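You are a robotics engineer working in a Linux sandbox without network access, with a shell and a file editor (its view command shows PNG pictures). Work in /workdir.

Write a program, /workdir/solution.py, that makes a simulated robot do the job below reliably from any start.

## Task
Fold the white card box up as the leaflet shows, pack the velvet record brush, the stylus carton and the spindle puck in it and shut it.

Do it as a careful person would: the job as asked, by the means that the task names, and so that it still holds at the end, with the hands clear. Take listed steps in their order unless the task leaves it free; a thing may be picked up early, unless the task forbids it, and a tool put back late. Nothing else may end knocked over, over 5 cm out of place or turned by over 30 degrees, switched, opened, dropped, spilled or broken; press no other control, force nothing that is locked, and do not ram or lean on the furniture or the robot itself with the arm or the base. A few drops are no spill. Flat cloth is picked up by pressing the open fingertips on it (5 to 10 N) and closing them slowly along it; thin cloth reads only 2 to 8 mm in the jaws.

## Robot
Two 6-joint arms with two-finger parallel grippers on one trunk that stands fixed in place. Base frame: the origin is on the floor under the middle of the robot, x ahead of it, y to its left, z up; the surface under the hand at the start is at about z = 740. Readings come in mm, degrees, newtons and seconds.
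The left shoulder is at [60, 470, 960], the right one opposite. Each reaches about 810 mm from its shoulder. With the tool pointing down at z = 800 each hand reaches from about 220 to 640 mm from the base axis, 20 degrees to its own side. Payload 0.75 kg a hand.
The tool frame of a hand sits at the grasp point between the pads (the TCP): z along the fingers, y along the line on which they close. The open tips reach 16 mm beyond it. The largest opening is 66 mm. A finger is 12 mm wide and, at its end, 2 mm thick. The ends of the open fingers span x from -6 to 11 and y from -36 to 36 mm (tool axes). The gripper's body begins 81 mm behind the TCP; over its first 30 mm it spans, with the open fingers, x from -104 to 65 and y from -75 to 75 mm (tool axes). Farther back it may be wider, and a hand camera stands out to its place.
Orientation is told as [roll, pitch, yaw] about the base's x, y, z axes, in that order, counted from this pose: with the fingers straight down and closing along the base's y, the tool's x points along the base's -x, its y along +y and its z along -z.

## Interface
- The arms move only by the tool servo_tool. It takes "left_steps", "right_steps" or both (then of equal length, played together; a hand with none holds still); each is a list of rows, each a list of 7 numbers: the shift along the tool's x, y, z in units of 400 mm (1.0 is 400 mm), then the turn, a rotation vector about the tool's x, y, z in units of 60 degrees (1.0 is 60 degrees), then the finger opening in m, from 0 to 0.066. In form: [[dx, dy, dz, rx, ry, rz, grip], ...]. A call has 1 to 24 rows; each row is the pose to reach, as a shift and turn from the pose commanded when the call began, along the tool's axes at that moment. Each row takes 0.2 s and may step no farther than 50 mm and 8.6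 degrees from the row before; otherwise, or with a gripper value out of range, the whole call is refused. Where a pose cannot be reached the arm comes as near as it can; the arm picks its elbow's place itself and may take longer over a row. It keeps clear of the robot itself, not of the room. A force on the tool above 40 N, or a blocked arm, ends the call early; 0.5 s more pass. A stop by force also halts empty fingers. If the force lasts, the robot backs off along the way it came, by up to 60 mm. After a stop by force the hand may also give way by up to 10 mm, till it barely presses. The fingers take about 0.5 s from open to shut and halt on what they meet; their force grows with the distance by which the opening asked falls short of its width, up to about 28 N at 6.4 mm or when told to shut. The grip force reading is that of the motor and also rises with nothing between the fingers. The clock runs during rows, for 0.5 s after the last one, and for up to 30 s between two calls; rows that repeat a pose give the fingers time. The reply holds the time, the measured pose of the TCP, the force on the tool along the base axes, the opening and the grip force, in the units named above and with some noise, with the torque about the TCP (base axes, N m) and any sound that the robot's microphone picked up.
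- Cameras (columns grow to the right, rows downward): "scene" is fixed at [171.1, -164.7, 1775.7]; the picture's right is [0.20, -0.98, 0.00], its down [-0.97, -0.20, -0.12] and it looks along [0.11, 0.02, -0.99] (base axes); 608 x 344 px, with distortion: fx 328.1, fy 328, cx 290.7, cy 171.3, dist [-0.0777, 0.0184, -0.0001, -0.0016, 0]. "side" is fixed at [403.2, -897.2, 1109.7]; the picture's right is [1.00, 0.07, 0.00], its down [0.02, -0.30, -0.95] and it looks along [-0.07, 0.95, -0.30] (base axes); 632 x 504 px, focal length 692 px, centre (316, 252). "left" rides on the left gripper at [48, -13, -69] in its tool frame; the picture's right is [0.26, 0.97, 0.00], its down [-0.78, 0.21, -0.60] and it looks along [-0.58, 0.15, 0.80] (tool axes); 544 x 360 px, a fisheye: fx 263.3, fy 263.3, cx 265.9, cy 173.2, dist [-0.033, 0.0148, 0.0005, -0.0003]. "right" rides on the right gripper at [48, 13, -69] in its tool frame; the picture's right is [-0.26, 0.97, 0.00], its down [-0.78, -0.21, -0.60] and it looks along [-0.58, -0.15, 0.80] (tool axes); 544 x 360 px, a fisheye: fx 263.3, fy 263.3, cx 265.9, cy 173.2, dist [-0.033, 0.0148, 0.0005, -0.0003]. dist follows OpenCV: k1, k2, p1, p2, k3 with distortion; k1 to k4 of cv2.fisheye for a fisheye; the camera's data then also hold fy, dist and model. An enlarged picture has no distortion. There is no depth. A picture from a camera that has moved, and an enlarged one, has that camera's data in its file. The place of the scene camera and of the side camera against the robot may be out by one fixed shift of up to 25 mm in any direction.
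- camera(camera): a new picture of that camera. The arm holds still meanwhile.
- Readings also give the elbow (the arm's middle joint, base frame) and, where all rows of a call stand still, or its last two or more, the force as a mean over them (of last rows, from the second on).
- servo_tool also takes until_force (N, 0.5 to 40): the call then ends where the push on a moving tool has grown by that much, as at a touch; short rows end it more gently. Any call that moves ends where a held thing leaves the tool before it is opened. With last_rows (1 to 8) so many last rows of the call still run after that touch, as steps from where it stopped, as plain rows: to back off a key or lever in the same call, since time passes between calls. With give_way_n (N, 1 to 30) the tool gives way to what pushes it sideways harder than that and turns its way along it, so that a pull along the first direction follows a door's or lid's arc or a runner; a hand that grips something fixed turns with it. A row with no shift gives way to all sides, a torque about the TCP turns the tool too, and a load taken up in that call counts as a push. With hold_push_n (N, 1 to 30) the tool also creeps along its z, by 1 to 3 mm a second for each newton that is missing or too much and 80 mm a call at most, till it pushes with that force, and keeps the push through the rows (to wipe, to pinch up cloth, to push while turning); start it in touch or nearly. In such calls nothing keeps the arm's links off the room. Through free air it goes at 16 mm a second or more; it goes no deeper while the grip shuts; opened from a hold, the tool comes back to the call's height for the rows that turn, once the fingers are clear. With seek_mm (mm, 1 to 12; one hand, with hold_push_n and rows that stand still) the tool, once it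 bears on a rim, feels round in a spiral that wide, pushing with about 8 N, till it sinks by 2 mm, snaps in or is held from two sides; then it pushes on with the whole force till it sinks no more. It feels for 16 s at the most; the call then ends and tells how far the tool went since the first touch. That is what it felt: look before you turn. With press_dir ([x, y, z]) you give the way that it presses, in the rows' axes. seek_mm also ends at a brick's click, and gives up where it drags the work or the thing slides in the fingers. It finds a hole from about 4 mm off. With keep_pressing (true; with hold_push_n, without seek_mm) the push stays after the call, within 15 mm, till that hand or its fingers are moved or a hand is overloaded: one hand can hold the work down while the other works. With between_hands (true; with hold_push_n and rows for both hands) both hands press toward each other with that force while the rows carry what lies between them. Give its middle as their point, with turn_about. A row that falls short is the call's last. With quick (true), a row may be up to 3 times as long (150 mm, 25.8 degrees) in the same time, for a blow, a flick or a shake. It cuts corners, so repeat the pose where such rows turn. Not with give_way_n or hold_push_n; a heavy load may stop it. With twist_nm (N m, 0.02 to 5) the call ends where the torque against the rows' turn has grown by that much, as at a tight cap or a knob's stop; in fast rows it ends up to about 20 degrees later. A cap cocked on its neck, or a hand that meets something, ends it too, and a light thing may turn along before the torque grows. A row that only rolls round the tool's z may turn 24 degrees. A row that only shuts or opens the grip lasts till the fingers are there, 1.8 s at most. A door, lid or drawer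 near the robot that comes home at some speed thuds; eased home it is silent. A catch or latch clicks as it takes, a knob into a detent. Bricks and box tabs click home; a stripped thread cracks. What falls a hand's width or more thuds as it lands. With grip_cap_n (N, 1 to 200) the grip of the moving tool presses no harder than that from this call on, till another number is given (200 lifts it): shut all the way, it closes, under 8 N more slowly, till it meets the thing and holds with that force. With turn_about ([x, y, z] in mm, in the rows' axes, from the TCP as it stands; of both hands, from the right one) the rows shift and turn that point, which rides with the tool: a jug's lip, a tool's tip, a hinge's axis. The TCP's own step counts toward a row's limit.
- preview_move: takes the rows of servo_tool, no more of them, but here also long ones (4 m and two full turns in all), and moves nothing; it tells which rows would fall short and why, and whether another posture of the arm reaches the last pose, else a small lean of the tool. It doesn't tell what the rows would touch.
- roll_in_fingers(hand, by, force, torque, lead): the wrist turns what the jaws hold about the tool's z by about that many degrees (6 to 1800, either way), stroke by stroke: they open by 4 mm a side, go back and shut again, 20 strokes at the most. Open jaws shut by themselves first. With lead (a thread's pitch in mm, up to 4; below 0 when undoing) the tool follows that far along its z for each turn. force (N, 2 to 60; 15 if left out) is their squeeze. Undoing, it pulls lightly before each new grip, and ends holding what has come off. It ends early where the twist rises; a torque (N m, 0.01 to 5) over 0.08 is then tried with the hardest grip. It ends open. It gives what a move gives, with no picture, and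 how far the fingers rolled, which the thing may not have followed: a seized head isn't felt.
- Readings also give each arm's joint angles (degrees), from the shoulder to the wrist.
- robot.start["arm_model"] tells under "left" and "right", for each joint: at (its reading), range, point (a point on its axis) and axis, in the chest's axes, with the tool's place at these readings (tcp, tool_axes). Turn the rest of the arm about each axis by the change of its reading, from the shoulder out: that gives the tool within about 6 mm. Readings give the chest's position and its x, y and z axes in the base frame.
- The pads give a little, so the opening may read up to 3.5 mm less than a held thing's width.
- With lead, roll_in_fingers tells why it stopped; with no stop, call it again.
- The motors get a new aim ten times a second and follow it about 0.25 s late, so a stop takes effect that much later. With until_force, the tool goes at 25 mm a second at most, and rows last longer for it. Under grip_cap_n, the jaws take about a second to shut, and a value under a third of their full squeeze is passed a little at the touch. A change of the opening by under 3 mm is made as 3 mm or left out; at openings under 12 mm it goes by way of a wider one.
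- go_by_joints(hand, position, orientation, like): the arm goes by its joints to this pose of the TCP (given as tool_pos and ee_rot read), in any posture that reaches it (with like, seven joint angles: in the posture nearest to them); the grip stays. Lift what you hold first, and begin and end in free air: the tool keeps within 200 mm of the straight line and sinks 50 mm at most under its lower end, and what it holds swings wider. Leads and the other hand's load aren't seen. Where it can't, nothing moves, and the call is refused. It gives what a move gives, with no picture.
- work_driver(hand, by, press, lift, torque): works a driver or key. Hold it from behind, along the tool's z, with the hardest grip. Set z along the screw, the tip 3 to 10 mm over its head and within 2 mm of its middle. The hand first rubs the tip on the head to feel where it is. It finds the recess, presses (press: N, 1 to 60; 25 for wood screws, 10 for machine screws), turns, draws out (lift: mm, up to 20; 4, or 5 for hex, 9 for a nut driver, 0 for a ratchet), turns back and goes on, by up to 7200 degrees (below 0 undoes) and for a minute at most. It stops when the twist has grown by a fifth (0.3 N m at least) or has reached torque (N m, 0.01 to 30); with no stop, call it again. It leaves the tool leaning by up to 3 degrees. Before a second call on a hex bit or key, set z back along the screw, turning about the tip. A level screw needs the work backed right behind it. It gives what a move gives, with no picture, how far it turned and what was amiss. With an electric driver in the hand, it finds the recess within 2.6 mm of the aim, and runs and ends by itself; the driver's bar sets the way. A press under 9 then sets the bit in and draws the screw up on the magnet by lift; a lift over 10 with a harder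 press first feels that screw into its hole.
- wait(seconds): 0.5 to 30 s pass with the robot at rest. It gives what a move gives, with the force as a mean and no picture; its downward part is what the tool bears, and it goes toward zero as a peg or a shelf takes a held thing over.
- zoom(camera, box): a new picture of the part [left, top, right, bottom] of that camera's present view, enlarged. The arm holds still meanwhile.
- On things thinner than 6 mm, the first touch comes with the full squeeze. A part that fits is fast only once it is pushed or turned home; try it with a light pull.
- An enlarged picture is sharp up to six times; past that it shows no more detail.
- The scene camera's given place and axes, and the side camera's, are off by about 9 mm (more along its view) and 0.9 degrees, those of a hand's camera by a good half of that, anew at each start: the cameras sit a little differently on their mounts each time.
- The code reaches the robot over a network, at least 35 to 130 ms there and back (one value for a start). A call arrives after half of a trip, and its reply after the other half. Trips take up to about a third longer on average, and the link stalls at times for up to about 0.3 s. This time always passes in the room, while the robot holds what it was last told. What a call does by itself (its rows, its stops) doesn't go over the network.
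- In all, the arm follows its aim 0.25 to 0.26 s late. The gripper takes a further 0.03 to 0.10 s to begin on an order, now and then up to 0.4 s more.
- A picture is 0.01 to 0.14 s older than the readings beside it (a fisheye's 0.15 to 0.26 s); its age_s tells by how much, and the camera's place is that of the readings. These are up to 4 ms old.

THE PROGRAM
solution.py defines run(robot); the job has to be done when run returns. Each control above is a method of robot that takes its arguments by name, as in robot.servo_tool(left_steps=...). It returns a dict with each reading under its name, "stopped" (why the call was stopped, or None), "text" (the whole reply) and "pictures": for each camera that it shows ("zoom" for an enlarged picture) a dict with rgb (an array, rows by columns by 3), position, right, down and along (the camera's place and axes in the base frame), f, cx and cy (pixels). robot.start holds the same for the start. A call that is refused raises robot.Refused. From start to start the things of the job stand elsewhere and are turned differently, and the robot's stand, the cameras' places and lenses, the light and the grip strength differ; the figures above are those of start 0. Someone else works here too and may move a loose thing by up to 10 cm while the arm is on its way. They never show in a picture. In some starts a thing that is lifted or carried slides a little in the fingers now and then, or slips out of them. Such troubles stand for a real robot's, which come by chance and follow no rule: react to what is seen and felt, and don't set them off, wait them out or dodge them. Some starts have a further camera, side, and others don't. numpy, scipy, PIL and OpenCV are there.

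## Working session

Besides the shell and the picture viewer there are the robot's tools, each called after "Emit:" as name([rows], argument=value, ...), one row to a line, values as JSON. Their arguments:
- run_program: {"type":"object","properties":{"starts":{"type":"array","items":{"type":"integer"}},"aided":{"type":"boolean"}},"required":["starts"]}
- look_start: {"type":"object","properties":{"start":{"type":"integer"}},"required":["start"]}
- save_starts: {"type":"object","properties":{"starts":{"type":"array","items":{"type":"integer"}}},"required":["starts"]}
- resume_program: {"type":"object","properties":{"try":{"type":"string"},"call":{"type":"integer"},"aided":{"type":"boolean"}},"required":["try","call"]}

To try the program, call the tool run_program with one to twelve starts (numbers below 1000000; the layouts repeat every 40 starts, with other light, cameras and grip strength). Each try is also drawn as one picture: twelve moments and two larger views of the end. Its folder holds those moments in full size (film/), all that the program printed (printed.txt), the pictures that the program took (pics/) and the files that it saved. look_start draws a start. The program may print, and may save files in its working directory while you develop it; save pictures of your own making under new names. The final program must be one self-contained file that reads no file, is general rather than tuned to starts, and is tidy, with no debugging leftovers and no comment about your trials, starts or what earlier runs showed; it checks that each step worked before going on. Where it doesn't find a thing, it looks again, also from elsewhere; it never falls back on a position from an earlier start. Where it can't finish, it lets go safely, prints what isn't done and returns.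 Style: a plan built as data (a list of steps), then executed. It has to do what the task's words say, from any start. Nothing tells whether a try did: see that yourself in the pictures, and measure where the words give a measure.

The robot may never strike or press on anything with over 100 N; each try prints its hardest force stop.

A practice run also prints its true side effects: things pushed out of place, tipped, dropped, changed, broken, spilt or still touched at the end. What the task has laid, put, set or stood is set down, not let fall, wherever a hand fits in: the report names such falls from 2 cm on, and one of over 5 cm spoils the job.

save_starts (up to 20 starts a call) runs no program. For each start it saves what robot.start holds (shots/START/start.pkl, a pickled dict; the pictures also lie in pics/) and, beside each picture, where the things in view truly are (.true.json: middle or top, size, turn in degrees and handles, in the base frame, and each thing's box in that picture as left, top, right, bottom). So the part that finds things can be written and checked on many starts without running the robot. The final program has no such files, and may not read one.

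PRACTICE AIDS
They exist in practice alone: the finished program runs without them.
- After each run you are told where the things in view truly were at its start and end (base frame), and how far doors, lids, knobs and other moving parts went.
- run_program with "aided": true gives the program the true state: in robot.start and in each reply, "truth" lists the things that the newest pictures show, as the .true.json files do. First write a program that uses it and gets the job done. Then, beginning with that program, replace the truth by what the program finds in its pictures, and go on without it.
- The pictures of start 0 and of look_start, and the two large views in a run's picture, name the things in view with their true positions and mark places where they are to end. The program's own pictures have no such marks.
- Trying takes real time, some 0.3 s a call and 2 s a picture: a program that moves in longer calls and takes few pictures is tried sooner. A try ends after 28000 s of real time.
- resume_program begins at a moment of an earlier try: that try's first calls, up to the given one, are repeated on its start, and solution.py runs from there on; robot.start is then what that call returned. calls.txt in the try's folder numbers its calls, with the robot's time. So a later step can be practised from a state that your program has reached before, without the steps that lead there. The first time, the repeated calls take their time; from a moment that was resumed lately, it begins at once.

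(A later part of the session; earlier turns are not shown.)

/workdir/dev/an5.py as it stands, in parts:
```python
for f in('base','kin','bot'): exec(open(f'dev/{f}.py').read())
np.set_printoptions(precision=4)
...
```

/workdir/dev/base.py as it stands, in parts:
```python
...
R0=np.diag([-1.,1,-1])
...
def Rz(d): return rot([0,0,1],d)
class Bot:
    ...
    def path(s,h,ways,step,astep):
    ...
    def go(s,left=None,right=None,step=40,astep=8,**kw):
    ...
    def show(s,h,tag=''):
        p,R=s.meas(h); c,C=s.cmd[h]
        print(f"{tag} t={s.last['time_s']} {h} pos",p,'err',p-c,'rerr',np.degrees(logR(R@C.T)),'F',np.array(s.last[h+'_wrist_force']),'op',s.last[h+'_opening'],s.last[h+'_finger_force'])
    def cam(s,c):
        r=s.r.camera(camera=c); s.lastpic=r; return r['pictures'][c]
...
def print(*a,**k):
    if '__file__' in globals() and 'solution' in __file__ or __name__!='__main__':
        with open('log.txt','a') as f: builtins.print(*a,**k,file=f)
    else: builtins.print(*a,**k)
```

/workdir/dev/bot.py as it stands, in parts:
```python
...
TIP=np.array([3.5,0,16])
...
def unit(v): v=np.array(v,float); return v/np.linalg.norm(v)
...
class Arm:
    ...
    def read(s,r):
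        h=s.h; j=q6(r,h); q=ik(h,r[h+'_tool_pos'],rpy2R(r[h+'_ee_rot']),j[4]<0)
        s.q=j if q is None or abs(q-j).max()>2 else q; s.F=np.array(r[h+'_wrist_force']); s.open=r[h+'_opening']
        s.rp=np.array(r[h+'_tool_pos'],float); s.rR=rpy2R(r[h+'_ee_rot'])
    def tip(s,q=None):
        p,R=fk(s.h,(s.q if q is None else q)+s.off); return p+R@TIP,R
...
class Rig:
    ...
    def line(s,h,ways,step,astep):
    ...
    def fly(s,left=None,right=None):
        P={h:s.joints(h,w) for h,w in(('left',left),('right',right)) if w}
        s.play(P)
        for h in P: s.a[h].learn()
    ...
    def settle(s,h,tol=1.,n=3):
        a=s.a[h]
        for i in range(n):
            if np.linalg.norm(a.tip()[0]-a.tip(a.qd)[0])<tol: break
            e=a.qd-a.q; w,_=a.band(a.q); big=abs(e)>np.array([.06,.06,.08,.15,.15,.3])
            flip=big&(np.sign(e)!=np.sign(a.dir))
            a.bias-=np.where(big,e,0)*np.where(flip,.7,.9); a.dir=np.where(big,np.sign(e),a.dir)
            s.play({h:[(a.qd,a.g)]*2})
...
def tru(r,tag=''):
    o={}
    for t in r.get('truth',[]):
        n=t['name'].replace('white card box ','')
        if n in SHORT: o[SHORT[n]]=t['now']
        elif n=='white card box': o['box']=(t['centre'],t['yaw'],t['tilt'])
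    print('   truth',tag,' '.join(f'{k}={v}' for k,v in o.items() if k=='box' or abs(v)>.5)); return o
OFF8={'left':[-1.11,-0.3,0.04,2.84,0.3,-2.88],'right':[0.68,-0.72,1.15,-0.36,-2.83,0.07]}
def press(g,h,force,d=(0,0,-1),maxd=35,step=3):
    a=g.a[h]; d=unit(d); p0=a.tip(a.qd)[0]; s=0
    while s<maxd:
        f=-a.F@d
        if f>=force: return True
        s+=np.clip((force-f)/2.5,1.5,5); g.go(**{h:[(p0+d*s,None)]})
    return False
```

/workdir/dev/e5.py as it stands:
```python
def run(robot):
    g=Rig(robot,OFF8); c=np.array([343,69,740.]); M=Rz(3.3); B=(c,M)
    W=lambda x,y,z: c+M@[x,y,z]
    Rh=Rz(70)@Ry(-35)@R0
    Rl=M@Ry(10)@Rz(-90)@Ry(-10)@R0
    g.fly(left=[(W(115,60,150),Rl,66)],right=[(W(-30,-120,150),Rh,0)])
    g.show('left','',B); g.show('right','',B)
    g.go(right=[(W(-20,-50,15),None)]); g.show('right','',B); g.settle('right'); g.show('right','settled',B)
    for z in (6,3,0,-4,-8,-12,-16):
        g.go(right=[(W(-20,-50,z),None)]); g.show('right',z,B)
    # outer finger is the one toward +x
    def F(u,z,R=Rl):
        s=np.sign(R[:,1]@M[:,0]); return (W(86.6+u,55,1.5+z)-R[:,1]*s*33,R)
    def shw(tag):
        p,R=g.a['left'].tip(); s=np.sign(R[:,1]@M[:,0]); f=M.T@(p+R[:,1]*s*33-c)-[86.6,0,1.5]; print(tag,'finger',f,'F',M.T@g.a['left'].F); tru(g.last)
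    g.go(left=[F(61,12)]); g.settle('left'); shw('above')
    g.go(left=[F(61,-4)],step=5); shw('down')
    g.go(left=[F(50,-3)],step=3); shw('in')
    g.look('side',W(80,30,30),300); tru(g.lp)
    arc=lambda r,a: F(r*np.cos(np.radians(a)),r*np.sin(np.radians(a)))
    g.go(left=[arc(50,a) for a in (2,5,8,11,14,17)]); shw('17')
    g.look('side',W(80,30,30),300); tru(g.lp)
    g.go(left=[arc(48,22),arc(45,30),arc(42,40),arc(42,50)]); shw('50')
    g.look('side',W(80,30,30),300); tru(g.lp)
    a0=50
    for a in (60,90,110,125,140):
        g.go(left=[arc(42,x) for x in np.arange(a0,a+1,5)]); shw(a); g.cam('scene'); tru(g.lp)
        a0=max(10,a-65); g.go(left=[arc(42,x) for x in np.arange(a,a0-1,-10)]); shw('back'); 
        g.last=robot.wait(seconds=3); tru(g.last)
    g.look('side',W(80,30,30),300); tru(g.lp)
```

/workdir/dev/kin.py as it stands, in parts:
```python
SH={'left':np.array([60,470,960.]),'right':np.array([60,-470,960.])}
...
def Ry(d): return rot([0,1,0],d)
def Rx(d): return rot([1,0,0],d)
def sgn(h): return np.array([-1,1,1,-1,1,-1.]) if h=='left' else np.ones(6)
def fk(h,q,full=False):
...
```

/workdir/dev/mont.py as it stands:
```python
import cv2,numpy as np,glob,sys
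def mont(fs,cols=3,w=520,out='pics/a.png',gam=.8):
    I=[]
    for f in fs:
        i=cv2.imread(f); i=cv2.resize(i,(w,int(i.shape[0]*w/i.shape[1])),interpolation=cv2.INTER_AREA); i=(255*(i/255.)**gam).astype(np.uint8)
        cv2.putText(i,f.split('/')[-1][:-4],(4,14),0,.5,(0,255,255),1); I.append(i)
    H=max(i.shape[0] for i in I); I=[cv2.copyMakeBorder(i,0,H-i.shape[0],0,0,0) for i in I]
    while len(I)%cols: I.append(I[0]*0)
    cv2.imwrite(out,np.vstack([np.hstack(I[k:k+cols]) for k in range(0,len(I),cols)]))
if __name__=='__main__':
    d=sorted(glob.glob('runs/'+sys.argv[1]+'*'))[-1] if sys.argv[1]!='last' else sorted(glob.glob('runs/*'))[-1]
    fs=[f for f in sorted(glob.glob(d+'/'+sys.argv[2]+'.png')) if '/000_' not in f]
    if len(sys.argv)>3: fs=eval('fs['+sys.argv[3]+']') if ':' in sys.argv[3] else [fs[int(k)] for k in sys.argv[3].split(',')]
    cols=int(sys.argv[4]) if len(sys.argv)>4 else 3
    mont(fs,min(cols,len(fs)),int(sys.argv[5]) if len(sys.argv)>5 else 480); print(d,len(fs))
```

```bash
cd /workdir
python3 - <<'E'
s=open('dev/bot.py').read()
i=s.index('def press(')
s=s[:i]+'''def press(g,h,force,d=(0,0,-1),maxd=40,lat=.7):
    a=g.a[h]; d=unit(d); p0=a.tip(a.qd)[0]; s=0; c=np.zeros(3)
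    while s<maxd:
        f=-a.F@d
        if f>=force: return True
        e=a.tip()[0]-p0; e-=d*(e@d); c-=lat*e
        s+=np.clip((force-f)/2.5,1.5,5); g.go(**{h:[(p0+d*s+c,None)]})
    return False
'''
open('dev/bot.py','w').write(s)
s=open('dev/e5.py').read()
a=s.index("    g.go(right=[(W(-20,-50,15)"); b=s.index("    # outer")
s=s[:a]+"    g.go(right=[(W(-25,0,15),None)]); g.settle('right'); g.go(right=[(W(-25,0,7),None)]); press(g,'right',20); g.show('right','hold',B); g.cam('scene'); T=tru(g.lp)['box']; c=np.array([*T[0][:2],740.])\n"+s[b:]
s=s.replace('86.6+u,55','86.6+u,25').replace("print(tag,'finger',f,'F',M.T@g.a['left'].F)","print(tag,'finger',f,'F',M.T@g.a['left'].F,end='')")
s=s.replace("F(61,-4)","F(61,-2)").replace("g.go(left=[F(50,-3)],step=3)","g.go(left=[F(42,-2)],step=3)").replace("arc(50,a) for a in (2,5,8,11,14,17)","arc(42,a) for a in (2,5,8,11,14,17,20)").replace("arc(48,22),arc(45,30)","arc(42,25),arc(42,30)").replace("g.cam('scene'); tru(g.lp)\n        a0","\n        a0").replace("; tru(g.lp)","")
open('dev/e5.py','w').write(s)
E
cat dev/base.py dev/kin.py dev/bot.py dev/e5.py > solution.py
```

```text
(no output)
```

Emit:
run_program(starts=[8], aided=true)

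```text
start 8: the program ran to its end; ended at 78 s after 49 calls; force stops 0; side effects: care box is still touched; picture: runs/011_start8/film.png
truly, at the start (base frame, mm): white card box middle [343.0, 69.0, 741.0], turned 3.0 degrees; velvet record brush middle [423.0, -366.0, 750.0], turned -64.0 degrees; white card box inside top [342.0, 71.0, 743.0], turned 3.0 degrees; stylus carton middle [437.0, -241.0, 749.0], turned 93.0 degrees; spindle puck middle [465.0, -150.0, 748.0], turned 19.0 degrees; white card box back wall middle [336.0, 177.0, 741.0], turned to -0.0 degrees (shut 90.0, open 0.0); white card box left side middle [230.0, 62.0, 741.0], turned to -0.0 degrees (shut 90.0, open 0.0); white card box right side middle [456.0, 76.0, 741.0], turned to -0.0 degrees (shut 90.0, open 0.0); white card box front wall middle [349.0, -39.0, 741.0], turned to -0.0 degrees (shut 90.0, open 0.0); white card box left back ear middle [223.0, 170.0, 741.0], turned to 0.0 degrees (shut 90.0, open 0.0); white card box right back ear middle [449.0, 183.0, 741.0], turned to 0.0 degrees (shut 90.0, open 0.0); white card box wall top middle [351.0, -69.0, 741.0], turned to -0.0 degrees (shut 90.0, open 0.0); white card box left front ear middle [236.0, -45.0, 741.0], turned to -0.0 degrees (shut 90.0, open 0.0); white card box right front ear middle [462.0, -32.0, 741.0], turned to -0.0 degrees (shut 90.0, open 0.0); white card box inner wall middle [352.0, -98.0, 741.0], turned to -0.0 degrees (shut 90.0, open 0.0); white card box lid middle [330.0, 280.0, 741.0], turned to 0.0 degrees (shut 90.0, open 0.0)
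truly, at the end (base frame, mm): white card box middle [338.0, 70.0, 741.0], turned 5.0 degrees; velvet record brush middle [423.0, -366.0, 750.0], turned -64.0 degrees; white card box inside top [338.0, 72.0, 743.0], turned 5.0 degrees; stylus carton middle [437.0, -241.0, 749.0], turned 93.0 degrees; spindle puck middle [465.0, -150.0, 748.0], turned 19.0 degrees; white card box right side middle [451.0, 81.0, 742.0], turned to 0.1 degrees (shut 90.0, open 0.0); white card box left side middle [226.0, 60.0, 742.0], turned to 0.0 degrees (shut 90.0, open 0.0); white card box front wall middle [349.0, -38.0, 741.0], turned to -0.0 degrees (shut 90.0, open 0.0); white card box right back ear middle [441.0, 188.0, 742.0], turned to 0.0 degrees (shut 90.0, open 0.0); white card box back wall middle [328.0, 178.0, 741.0], turned to 0.0 degrees (shut 90.0, open 0.0); white card box left front ear middle [236.0, -47.0, 742.0], turned to 0.0 degrees (shut 90.0, open 0.0); white card box wall top middle [351.0, -67.0, 742.0], turned to -0.0 degrees (shut 90.0, open 0.0); white card box left back ear middle [216.0, 167.0, 742.0], turned to 0.0 degrees (shut 90.0, open 0.0); white card box right front ear middle [461.0, -26.0, 742.0], turned to 0.0 degrees (shut 90.0, open 0.0); white card box inner wall middle [354.0, -97.0, 742.0], turned to -0.0 degrees (shut 90.0, open 0.0); white card box right lid wing middle [421.0, 293.0, 742.0], turned to 0.0 degrees (shut 90.0, open 0.0)
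truly, parts that move: white card box back wall turns from 90 (shut) to 0 (open) degrees: -0 at the start, -0 to -0 on the way, 0 at the end; white card box left side turns from 90 (shut) to 0 (open) degrees: -0 at the start, -0 to -0 on the way, 0 at the end; white card box right side turns from 90 (shut) to 0 (open) degrees: -0 at the start, -0 to 13.7 on the way, 0.1 at the end; white card box front wall turns from 90 (shut) to 0 (open) degrees: -0 at the start, -0 to -0 on the way, -0 at the end; white card box left back ear turns from 90 (shut) to 0 (open) degrees: 0 at the start, 0 to 0 on the way, 0 at the end; white card box right back ear turns from 90 (shut) to 0 (open) degrees: 0 at the start, 0 to 0 on the way, 0 at the end; white card box wall top turns from 90 (shut) to 0 (open) degrees: -0 at the start, -0 to -0 on the way, -0 at the end; white card box left front ear turns from 90 (shut) to 0 (open) degrees: -0 at the start, -0 to -0 on the way, 0 at the end
```

```bash
cd /workdir; cat runs/011*/log.txt | cut -c1-170
```

```text
 t=4.6 l tip [115.6  58.5 154.6] err [ 0.6 -1.5  4.6] F [-10.6   7.5   0.3] op 66.0 0.0
 t=4.6 r tip [ -26.8 -120.6  149.9] err [ 3.2 -0.6 -0.1] F [1.  1.9 4. ] op 0.0 18.4
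hold t=22.0 r tip [-23.    1.    7.2] err [22.5 19.6 41.9] F [12.2  9.7 17.1] op 0.0 19.0
   truth  box=([343.0, 70.0, 741.0], 3.0, 0)
above finger [60.7 24.8 11.2] F [ 3.3 -1.1 -4.4]   truth  box=([343.0, 70.0, 741.0], 3.0, 0)
down finger [61.8 22.7  1.5] F [-8.9  9.1  5.4]   truth  box=([343.0, 70.0, 741.0], 3.0, 0)
in finger [52.5 25.8  2.6] F [ 18.7 -11.1  -5.1]   truth  box=([342.0, 70.0, 741.0], 4.0, 0) RS=1.1
17 finger [48.6 29.1 13.9] F [17.4 -9.7 -8. ]   truth  box=([340.0, 71.0, 741.0], 5.0, 0) RS=13.7
50 finger [27.8 23.7 31.1] F [ 10.1 -10.   -4.6]   truth  box=([339.0, 71.0, 741.0], 5.0, 0)
60 finger [22.3 24.8 35.8] F [11.3 -9.6 -4.5]   truth  box=([339.0, 71.0, 741.0], 5.0, 0)
back finger [42.7 23.   9.6] F [-9.   8.6  2.9]   truth  box=([339.0, 71.0, 741.0], 5.0, 0)
   truth  box=([339.0, 71.0, 741.0], 5.0, 0)
90 finger [ 0.9 24.5 41.5] F [ 10.1 -10.   -3.6]   truth  box=([339.0, 71.0, 741.0], 5.0, 0)
back finger [36.  24.3 22.7] F [-10.1   9.4   2. ]   truth  box=([339.0, 71.0, 741.0], 5.0, 0)
   truth  box=([339.0, 71.0, 741.0], 5.0, 0)
110 finger [-13.6  23.9  39.2] F [  9.1 -10.1  -4. ]   truth  box=([339.0, 71.0, 741.0], 5.0, 0)
back finger [26.5 24.3 33.8] F [-9.9  8.5  1.8]   truth  box=([339.0, 70.0, 741.0], 5.0, 0)
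   truth  box=([339.0, 70.0, 741.0], 5.0, 0)
125 finger [-22.7  23.7  34.1] F [ 9.2 -9.4 -4.9]   truth  box=([339.0, 70.0, 741.0], 5.0, 0)
back finger [17.7 24.3 39.4] F [-9.4  8.7  1.3]   truth  box=([339.0, 70.0, 741.0], 5.0, 0)
   truth  box=([339.0, 70.0, 741.0], 5.0, 0)
140 finger [-31.1  24.6  25.6] F [ 8.1 -8.7 -4.1]   truth  box=([339.0, 70.0, 741.0], 5.0, 0)
back finger [ 7.5 24.1 42.9] F [-9.6  8.5  1.1]   truth  box=([339.0, 70.0, 741.0], 5.0, 0)
   truth  box=([338.0, 70.0, 741.0], 5.0, 0)
```

```bash
cd /workdir
cat > dev/e7.py <<'E'
def run(robot):
    g=Rig(robot,OFF8); data=[]
    g.fly(left=[([330,400,950],R0,0)])
    for p,R in (([330,-220,740],Rz(45)@R0),([330,-220,740],Rz(45)@Ry(-30)@R0),([330,-220,740],Rz(45)@Rx(25)@R0),([350,-40,743],Rz(55)@Ry(-15)@R0)):
        p=np.array(p,float); a=g.a['right']
        g.fly(right=[(p+[0,0,90],R,0)]); g.go(right=[(p+[0,0,12],None)]); g.settle('right')
        def rec(tag):
            data.append((tag,a.q.copy(),a.qc.copy(),a.qd.copy(),a.F,g.last['right_torque'])); 
            print(tag,'dq',np.round(a.q-a.qd,2).tolist(),'dp',a.tip()[0]-a.tip(a.qd)[0],'z',a.tip()[0][2].round(1),'F',a.F,g.last['right_torque'])
        z=8
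        while z>-25:
            g.go(right=[(p+[0,0,z],None)]*2); rec(z); z-=4
            if a.F[2]>20: break
        z+=4; u=unit((p-SH['right'])*[1,1,0]); v=np.cross([0,0,1],u)
        for d in (u*8,u*-8,v*8,v*-8):
            g.go(right=[(p+[0,0,z]+d,None)]*2); rec(d)
        g.go(right=[(p+[0,0,90],None)])
    pickle.dump(data,open('data.pkl','wb'))
E
cat dev/base.py dev/kin.py dev/bot.py dev/e7.py > solution.py
```

```text
(no output)
```

Emit:
run_program(starts=[8])

```text
start 8: the program crashed; ended at 24 s after 19 calls; force stops 1, the hardest at 40 N; side effects: none; picture: runs/012_start8/film.png
truly, at the start (base frame, mm): white card box middle [343.0, 69.0, 741.0], turned 3.0 degrees; velvet record brush middle [423.0, -366.0, 750.0], turned -64.0 degrees; white card box inside top [342.0, 71.0, 743.0], turned 3.0 degrees; stylus carton middle [437.0, -241.0, 749.0], turned 93.0 degrees; spindle puck middle [465.0, -150.0, 748.0], turned 19.0 degrees; white card box back wall middle [336.0, 177.0, 741.0], turned to -0.0 degrees (shut 90.0, open 0.0); white card box left side middle [230.0, 62.0, 741.0], turned to -0.0 degrees (shut 90.0, open 0.0); white card box right side middle [456.0, 76.0, 741.0], turned to -0.0 degrees (shut 90.0, open 0.0); white card box front wall middle [349.0, -39.0, 741.0], turned to -0.0 degrees (shut 90.0, open 0.0); white card box left back ear middle [223.0, 170.0, 741.0], turned to 0.0 degrees (shut 90.0, open 0.0); white card box right back ear middle [449.0, 183.0, 741.0], turned to 0.0 degrees (shut 90.0, open 0.0); white card box wall top middle [351.0, -69.0, 741.0], turned to -0.0 degrees (shut 90.0, open 0.0); white card box left front ear middle [236.0, -45.0, 741.0], turned to -0.0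 degrees (shut 90.0, open 0.0); white card box right front ear middle [462.0, -32.0, 741.0], turned to -0.0 degrees (shut 90.0, open 0.0); white card box inner wall middle [352.0, -98.0, 741.0], turned to -0.0 degrees (shut 90.0, open 0.0); white card box lid middle [330.0, 280.0, 741.0], turned to 0.0 degrees (shut 90.0, open 0.0)
truly, at the end (base frame, mm): white card box middle [343.0, 69.0, 741.0], turned 3.0 degrees; velvet record brush middle [423.0, -366.0, 750.0], turned -64.0 degrees; white card box inside top [342.0, 71.0, 743.0], turned 3.0 degrees; stylus carton middle [437.0, -241.0, 749.0], turned 93.0 degrees; spindle puck middle [465.0, -150.0, 748.0], turned 19.0 degrees; white card box inner wall middle [352.0, -98.0, 741.0], turned to -0.0 degrees (shut 90.0, open 0.0); white card box wall top middle [351.0, -69.0, 741.0], turned to -0.0 degrees (shut 90.0, open 0.0); white card box front wall middle [349.0, -39.0, 741.0], turned to -0.0 degrees (shut 90.0, open 0.0); white card box left front ear middle [236.0, -45.0, 741.0], turned to -0.0 degrees (shut 90.0, open 0.0); white card box lid flap middle [324.0, 378.0, 741.0], turned to 0.0 degrees (shut 90.0, open 0.0); white card box right front ear middle [462.0, -32.0, 741.0], turned to -0.0 degrees (shut 90.0, open 0.0); white card box lid middle [330.0, 280.0, 741.0], turned to 0.0 degrees (shut 90.0, open 0.0); white card box right lid wing middle [432.0, 289.0, 741.0], turned to 0.0 degrees (shut 90.0, open 0.0); white card box left lid wing middle [228.0, 277.0, 741.0], turned to 0.0 degrees (shut 90.0, open 0.0); white card box left side middle [230.0, 62.0, 741.0], turned to -0.0 degrees (shut 90.0, open 0.0); white card box back wall middle [336.0, 177.0, 741.0], turned to -0.0 degrees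 (shut 90.0, open 0.0)
truly, parts that move: white card box back wall turns from 90 (shut) to 0 (open) degrees: -0 at the start, -0 to -0 on the way, -0 at the end; white card box left side turns from 90 (shut) to 0 (open) degrees: -0 at the start, -0 to -0 on the way, -0 at the end; white card box right side turns from 90 (shut) to 0 (open) degrees: -0 at the start, -0 to -0 on the way, -0 at the end; white card box front wall turns from 90 (shut) to 0 (open) degrees: -0 at the start, -0 to -0 on the way, -0 at the end; white card box left back ear turns from 90 (shut) to 0 (open) degrees: 0 at the start, 0 to 0 on the way, 0 at the end; white card box right back ear turns from 90 (shut) to 0 (open) degrees: 0 at the start, 0 to 0 on the way, 0 at the end; white card box wall top turns from 90 (shut) to 0 (open) degrees: -0 at the start, -0 to -0 on the way, -0 at the end; white card box left front ear turns from 90 (shut) to 0 (open) degrees: -0 at the start, -0 to -0 on the way, -0 at the end
Traceback (most recent call last):
  File "solution.py", line 227, in run
    g.fly(right=[(p+[0,0,90],R,0)]); g.go(right=[(p+[0,0,12],None)]); g.settle('right')
                                                                      ~~~~~~~~^^^^^^^^^
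  File "solution.py", line 191, in settle
    s.play({h:[(a.qd,a.g)]*2})
    ~~~~~~^^^^^^^^^^^^^^^^^^^^
  File "solution.py", line 175, in play
    s.last=s.r.servo_tool(**args,**kw)
           ~~~~~~~~~~~~~~^^^^^^^^^^^^^
Refused: row 1 steps farther than a row can; nothing moved
```

```bash
cd /workdir; cat runs/012*/log.txt | cut -c1-170
```

```text
8 dq [-0.1, -0.14, 0.04, 0.02, -0.68, -0.1] dp [2.5 1.4 0.8] z 748.8 F [0.6 1.1 4.4] [-0.18, 0.15, 0.01]
4 dq [-0.1, -0.21, 0.16, 0.03, -0.74, -0.01] dp [2.1 1.2 0.8] z 744.8 F [2.  1.1 3.9] [-0.18, 0.09, 0.05]
0 dq [-0.19, -0.39, 0.17, 0.02, -0.57, -0.2] dp [2.5 0.7 2. ] z 742.0 F [1.4 1.  4.2] [-0.14, 0.13, 0.01]
-4 dq [-0.19, -0.85, 0.17, 0.02, -0.01, -0.2] dp [2.3 0.4 5. ] z 741.0 F [-3.2 -2.4 15.5] [-0.31, 0.26, 0.01]
-8 dq [-0.2, -1.47, 0.18, 0.02, 0.61, -0.21] dp [2.4 0.4 9. ] z 741.0 F [-8.2 -7.2 25.4] [-0.33, 0.35, 0.0]
stopped stopped in row 2 (right hand): the force on the tool passed its limit at 40 N (the readings are from after the stop); the commanded pose is now the measured one
[ 5.9  5.4 -0. ] dq [0.0, 0.0, 0.0, 0.0, 0.0, 0.0] dp [0. 0. 0.] z 740.9 F [1.1 1.7 1.1] [-0.06, 0.12, -0.02]
[-5.9 -5.4  0. ] dq [-0.38, -1.15, -0.58, 0.47, -0.36, -0.67] dp [8.7 6.1 9. ] z 741.0 F [ 9.2  3.4 14.3] [-0.3, 0.12, 0.14]
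[-5.4  5.9  0. ] dq [-1.42, -1.47, 0.19, -0.09, 0.48, -0.66] dp [ 8.2 -5.2  8.9] z 740.9 F [ -2.4 -15.9  20.1] [-0.19, 0.14, -0.02]
[ 5.4 -5.9 -0. ] dq [0.76, -1.48, 0.21, 0.86, 0.4, 0.29] dp [-2.6  6.9  8.9] z 740.9 F [-13.1  -4.9  19.8] [-0.12, 0.06, -0.06]
!! right hand out of reach, approached as far as the arm can row 2 (row 2: the arm can't take that pose from this posture; short by 14.0 mm and 3.0 degrees)
```

```bash
cd /workdir; cat > dev/e7.py <<'E'
def run(robot):
    g=Rig(robot,OFF8); data=[]
    g.fly(left=[([330,400,950],R0,0)])
    for k,(p,R) in enumerate((([330,-200,740],Rz(45)@R0),([350,-40,743],Rz(55)@Ry(-15)@R0),([350,60,743],Rz(60)@Ry(-35)@R0),([350,0,743],Rz(0)@Rx(20)@R0))):
        p=np.array(p,float); a=g.a['right']
        g.fly(right=[(p+[0,0,90],R,0)]); g.go(right=[(p+[0,0,12],None)]); g.settle('right')
        def rec(tag):
            data.append((k,tag,a.q.copy(),a.qc.copy(),a.qd.copy(),a.F,g.last['right_torque'])); 
        z=8
        while z>-35:
            g.go(right=[(p+[0,0,z],None)]*3); rec(z); z-=3
            if a.F[2]>16: break
        z+=3; u=unit((p-SH['right'])*[1,1,0]); v=np.cross([0,0,1],u)
        for d in (u*-3,u*-6,u*-9,u*-12,u*-6,u*0,v*5,v*10,v*5,v*0,v*-5,v*-10):
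            g.go(right=[(p+[0,0,z]+d,None)]*3); rec(d)
        g.go(right=[(p+[0,0,90],None)])
    pickle.dump(data,open('data.pkl','wb'))
E
cat dev/base.py dev/kin.py dev/bot.py dev/e7.py > solution.py
cat > dev/an7.py <<'E'
for f in('base','kin','bot'): exec(open(f'dev/{f}.py').read())
import glob
np.set_printoptions(precision=2)
data=pickle.load(open(glob.glob('runs/013*/data.pkl')[0],'rb'))
def jac(h,q):
    p,R,pts,ax=fk(h,q,True); p=p+R@TIP
    return np.array([np.r_[np.cross(a,p-o)/1000,a]*s for o,a,s in zip(pts,ax,sgn(h))]).T
import matplotlib; matplotlib.use('Agg'); import matplotlib.pyplot as plt
fig,ax=plt.subplots(1,5,figsize=(16,4))
for k in range(4):
    D=[d for d in data if d[0]==k]
    X=np.array([d[2]-d[3] for d in D]); Y=np.array([jac('right',d[2])[:3].T@d[5] for d in D])
    for j in range(5): ax[j].plot(X[:,j],Y[:,j],'.-'); ax[j].grid(True)
plt.tight_layout(); plt.savefig('pics/a.png',dpi=80)
E
python3 -c "import matplotlib; print(matplotlib.__version__)"
```

```text
Traceback (most recent call last):
  File "<string>", line 1, in <module>
    import matplotlib; print(matplotlib.__version__)
    ^^^^^^^^^^^^^^^^^
ModuleNotFoundError: No module named 'matplotlib'
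```

Emit:
run_program(starts=[8])

```text
start 8: the program ran to its end; ended at 121 s after 97 calls; force stops 0; side effects: none; picture: runs/013_start8/film.png
truly, at the start (base frame, mm): white card box middle [343.0, 69.0, 741.0], turned 3.0 degrees; velvet record brush middle [423.0, -366.0, 750.0], turned -64.0 degrees; white card box inside top [342.0, 71.0, 743.0], turned 3.0 degrees; stylus carton middle [437.0, -241.0, 749.0], turned 93.0 degrees; spindle puck middle [465.0, -150.0, 748.0], turned 19.0 degrees; white card box back wall middle [336.0, 177.0, 741.0], turned to -0.0 degrees (shut 90.0, open 0.0); white card box left side middle [230.0, 62.0, 741.0], turned to -0.0 degrees (shut 90.0, open 0.0); white card box right side middle [456.0, 76.0, 741.0], turned to -0.0 degrees (shut 90.0, open 0.0); white card box front wall middle [349.0, -39.0, 741.0], turned to -0.0 degrees (shut 90.0, open 0.0); white card box left back ear middle [223.0, 170.0, 741.0], turned to 0.0 degrees (shut 90.0, open 0.0); white card box right back ear middle [449.0, 183.0, 741.0], turned to 0.0 degrees (shut 90.0, open 0.0); white card box wall top middle [351.0, -69.0, 741.0], turned to -0.0 degrees (shut 90.0, open 0.0); white card box left front ear middle [236.0, -45.0, 741.0], turned to -0.0 degrees (shut 90.0, open 0.0); white card box right front ear middle [462.0, -32.0, 741.0], turned to -0.0 degrees (shut 90.0, open 0.0); white card box inner wall middle [352.0, -98.0, 741.0], turned to -0.0 degrees (shut 90.0, open 0.0); white card box lid middle [330.0, 280.0, 741.0], turned to 0.0 degrees (shut 90.0, open 0.0)
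truly, at the end (base frame, mm): white card box middle [361.0, 82.0, 742.0], turned 3.0 degrees; velvet record brush middle [423.0, -366.0, 750.0], turned -64.0 degrees; white card box inside top [361.0, 84.0, 743.0], turned 3.0 degrees; stylus carton middle [437.0, -241.0, 749.0], turned 93.0 degrees; spindle puck middle [465.0, -150.0, 748.0], turned 19.0 degrees; white card box front wall middle [367.0, -26.0, 742.0], turned to 0.0 degrees (shut 90.0, open 0.0); white card box wall top middle [369.0, -56.0, 742.0], turned to 0.1 degrees (shut 90.0, open 0.0); white card box inner wall middle [371.0, -85.0, 742.0], turned to -0.0 degrees (shut 90.0, open 0.0); white card box left front ear middle [255.0, -32.0, 742.0], turned to 0.0 degrees (shut 90.0, open 0.0); white card box left side middle [248.0, 76.0, 742.0], turned to 0.0 degrees (shut 90.0, open 0.0); white card box right front ear middle [480.0, -19.0, 742.0], turned to 0.0 degrees (shut 90.0, open 0.0); white card box right side middle [474.0, 89.0, 742.0], turned to 0.0 degrees (shut 90.0, open 0.0); white card box back wall middle [355.0, 190.0, 742.0], turned to -0.1 degrees (shut 90.0, open 0.0); white card box lid flap middle [343.0, 391.0, 741.0], turned to 0.0 degrees (shut 90.0, open 0.0); white card box left back ear middle [242.0, 183.0, 742.0], turned to 0.0 degrees (shut 90.0, open 0.0); white card box lid middle [349.0, 293.0, 741.0], turned to 0.0 degrees (shut 90.0, open 0.0)
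truly, parts that move: white card box back wall turns from 90 (shut) to 0 (open) degrees: -0 at the start, -0.1 to -0 on the way, -0.1 at the end; white card box left side turns from 90 (shut) to 0 (open) degrees: -0 at the start, -0 to -0 on the way, 0 at the end; white card box right side turns from 90 (shut) to 0 (open) degrees: -0 at the start, -0 to -0 on the way, 0 at the end; white card box front wall turns from 90 (shut) to 0 (open) degrees: -0 at the start, -0 to -0 on the way, 0 at the end; white card box left back ear turns from 90 (shut) to 0 (open) degrees: 0 at the start, 0 to 0 on the way, 0 at the end; white card box right back ear turns from 90 (shut) to 0 (open) degrees: 0 at the start, 0 to 0 on the way, 0 at the end; white card box wall top turns from 90 (shut) to 0 (open) degrees: -0 at the start, -0 to 0.1 on the way, 0.1 at the end; white card box left front ear turns from 90 (shut) to 0 (open) degrees: -0 at the start, -0 to -0 on the way, 0 at the end
```

```bash
cd /workdir; cat >> dev/mont.py <<'E'
def plot(panels,out='pics/a.png',W=330,H=300):
    """panels: list of (title,[(x,y),...])"""
    I=[]; cols=[(0,0,255),(0,150,0),(255,0,0),(0,150,200),(200,0,200),(100,100,100)]
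    for t,S in panels:
        im=np.full((H,W,3),255,np.uint8); X=np.concatenate([s[0] for s in S]); Y=np.concatenate([s[1] for s in S])
        x0,x1,y0,y1=X.min(),X.max()+1e-9,Y.min(),Y.max()+1e-9
        f=lambda x,y:(int(15+(x-x0)/(x1-x0)*(W-30)),int(H-15-(y-y0)/(y1-y0)*(H-45)))
        cv2.line(im,f(0,y0),f(0,y1),(200,200,200)); cv2.line(im,f(x0,0),f(x1,0),(200,200,200))
        for k,(x,y) in enumerate(S):
            P=[f(a,b) for a,b in zip(x,y)]; cv2.polylines(im,[np.array(P)],False,cols[k%6],1,cv2.LINE_AA)
            for p in P: cv2.circle(im,p,2,cols[k%6],-1)
        cv2.putText(im,f'{t} x {x0:.1f}..{x1:.1f} y {y0:.1f}..{y1:.1f}',(4,14),0,.45,(0,0,0),1); I.append(im)
    cv2.imwrite(out,np.hstack(I))
E
python3 - <<'E'
s=open('dev/an7.py').read(); s=s[:s.index('import matplotlib')]+'''
import sys; sys.path.insert(0,'dev'); from mont import plot
P=[(f'j{j}',[]) for j in range(5)]
for k in range(4):
    D=[d for d in data if d[0]==k]
    X=np.array([d[2]-d[3] for d in D]); Y=np.array([jac('right',d[2])[:3].T@d[5] for d in D])
    for j in range(5): P[j][1].append((X[:,j],Y[:,j]))
plot(P)
'''
open('dev/an7.py','w').write(s)
E
python3 dev/an7.py
```

```text
(no output)
```

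View /workdir/pics/a.png

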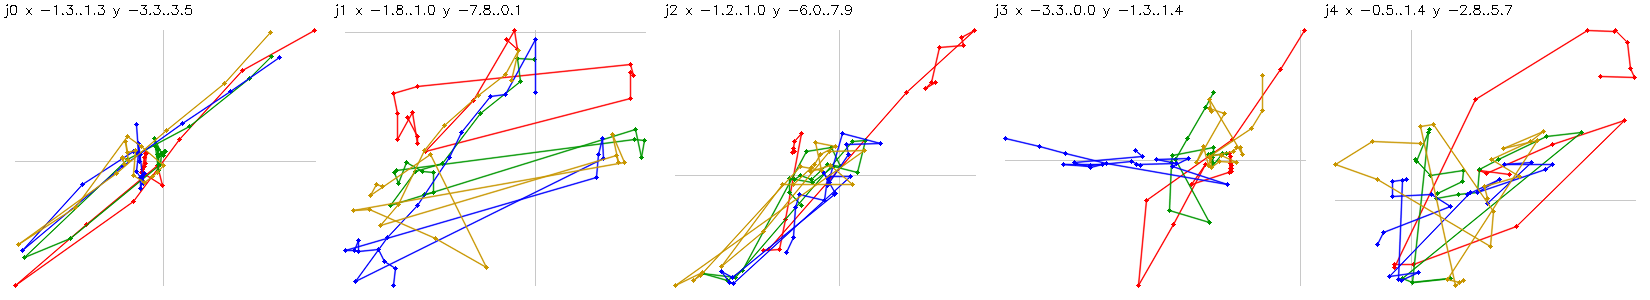

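```bash
cd /workdir
python3 - <<'E'
for f in('base','kin','bot'): exec(open(f'dev/{f}.py').read())
import glob
np.set_printoptions(precision=2)
data=pickle.load(open(glob.glob('runs/013*/data.pkl')[0],'rb'))
for d in data:
    if d[0]==2: print(np.round(d[1],0),'q-qc',d[2]-d[3],'q-qd',d[2]-d[4],'F',d[5],d[6])
print(d[2])
E
```

```text
8 q-qc [-0.23 -0.01 -0.09 -1.85  0.47  1.26] q-qd [ 0.05 -0.    0.13 -0.61 -0.11  0.77] F [-2.4 -0.9  3.8] [-0.26, 0.09, 0.01]
5 q-qc [-0.21 -0.    0.02 -1.78  0.75  1.21] q-qd [ 0.06  0.    0.05 -0.54  0.16  0.72] F [-4.9 -8.   3.8] [-0.15, 0.0, 0.02]
2 q-qc [-0.23 -0.28  0.29 -2.54  0.58  1.91] q-qd [ 0.04 -0.27  0.12 -1.29 -0.01  1.42] F [-5.  -9.8  7.2] [-0.14, 0.14, -0.01]
-1 q-qc [-0.19 -0.42  0.05 -2.53  0.89  1.93] q-qd [ 0.08 -0.42 -0.24 -1.29  0.3   1.44] F [ -4.8 -10.    7.3] [-0.18, 0.12, -0.03]
-4 q-qc [-0.2  -0.68  0.06 -2.37  0.84  1.68] q-qd [ 0.07 -0.68 -0.24 -1.13  0.26  1.19] F [ -4.6 -10.6   9.3] [-0.21, 0.16, -0.04]
-7 q-qc [-0.16 -0.8  -0.07 -2.66  0.41  1.99] q-qd [ 0.11 -0.8  -0.38 -1.42 -0.18  1.5 ] F [-3.1 -6.6  9. ] [-0.25, 0.06, -0.03]
-10 q-qc [-0.18 -1.09 -0.12 -2.22  0.55  1.55] q-qd [ 0.09 -1.1  -0.43 -0.98 -0.04  1.06] F [ -5.6 -11.3  13.3] [-0.22, 0.14, -0.01]
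-13 q-qc [-0.17 -1.37 -0.03 -2.36  0.35  1.68] q-qd [ 0.11 -1.37 -0.35 -1.11 -0.24  1.19] F [-4.2 -9.5 14.1] [-0.2, 0.14, -0.02]
-16 q-qc [-0.18 -1.67 -0.04 -2.36  0.37  1.66] q-qd [ 0.09 -1.67 -0.37 -1.11 -0.22  1.17] F [ -5.9 -11.8  17.3] [-0.23, 0.13, -0.06]
[-1. -3.  0.] q-qc [-0.21  0.63 -0.78 -1.9  -0.14  1.28] q-qd [ 0.06 -1.53 -0.43 -0.66 -0.73  0.79] F [ 5.8 11.9  1.6] [-0.17, 0.02, 0.02]
[-3. -5.  0.] q-qc [-0.2   0.62 -0.86 -1.81  0.04  1.19] q-qd [ 0.07 -1.52 -0.52 -0.56 -0.54  0.7 ] F [ 6.5 11.5  0.6] [-0.11, 0.04, -0.04]
[-4. -8.  0.] q-qc [-0.19  0.58 -0.8  -1.85 -0.06  1.24] q-qd [ 0.08 -1.55 -0.48 -0.6  -0.65  0.75] F [ 6.8 12.7  1. ] [-0.09, 0.12, -0.06]
[ -6. -11.   0.] q-qc [-0.24  0.56 -0.77 -1.39 -0.08  0.68] q-qd [ 0.03 -1.56 -0.46 -0.15 -0.67  0.19] F [ 6.  11.5  2.7] [-0.13, 0.07, -0.03]
[-3. -5.  0.] q-qc [-0.23 -1.77  0.07 -1.62 -0.06  0.88] q-qd [ 0.04 -1.76 -0.29  0.03 -0.05  0.03] F [ -7.6 -12.7  16.5] [0.13, -0.12, 0.08]
[ 0.  0. -0.] q-qc [-0.25 -1.68 -0.07 -1.26 -0.03  0.5 ] q-qd [ 0.01 -1.68 -0.41  0.39 -0.02 -0.35] F [ -7.7 -12.8  16.4] [0.13, -0.12, 0.02]
[-4.  2.  0.] q-qc [-0.69 -1.64 -0.09 -1.44 -0.12  0.43] q-qd [-0.42 -1.65 -0.42 -0.2  -0.11 -0.06] F [ -5.9 -12.6  15.5] [0.05, 0.01, -0.01]
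[-9.  5.  0.] q-qc [-1.2  -1.65 -0.11 -0.82 -0.12 -0.45] q-qd [-0.93 -1.65 -0.44  0.43 -0.1  -0.94] F [ -1.4 -10.5  14.6] [-0.02, 0.03, -0.01]
[-4.  2.  0.] q-qc [-0.35 -1.46 -0.3  -2.18  0.13  1.39] q-qd [-0.38 -1.6  -0.53 -0.54 -0.04  0.54] F [-5.2 -9.7 14.9] [0.15, -0.13, 0.04]
[-0.  0.  0.] q-qc [ 0.16 -1.4  -0.32 -2.65  0.24  2.19] q-qd [ 0.13 -1.61 -0.5  -1.   -0.05  1.34] F [-5.9 -7.1 14.8] [0.21, -0.09, 0.04]
[ 4. -2. -0.] q-qc [ 0.57 -1.3  -0.33 -2.94 -0.18  2.42] q-qd [ 0.54 -1.51 -0.52 -1.29 -0.55  1.57] F [-4.2 -1.2 13. ] [-0.17, 0.1, 0.03]
[ 9. -5. -0.] q-qc [ 0.98 -1.32 -0.39 -3.32 -0.22  2.98] q-qd [ 0.95 -1.47 -0.62 -1.68 -0.6   2.13] F [-4.4  1.5 13. ] [-0.16, 0.13, 0.09]
[52.57 46.53 80.42 21.67 39.51 37.7 ]
```

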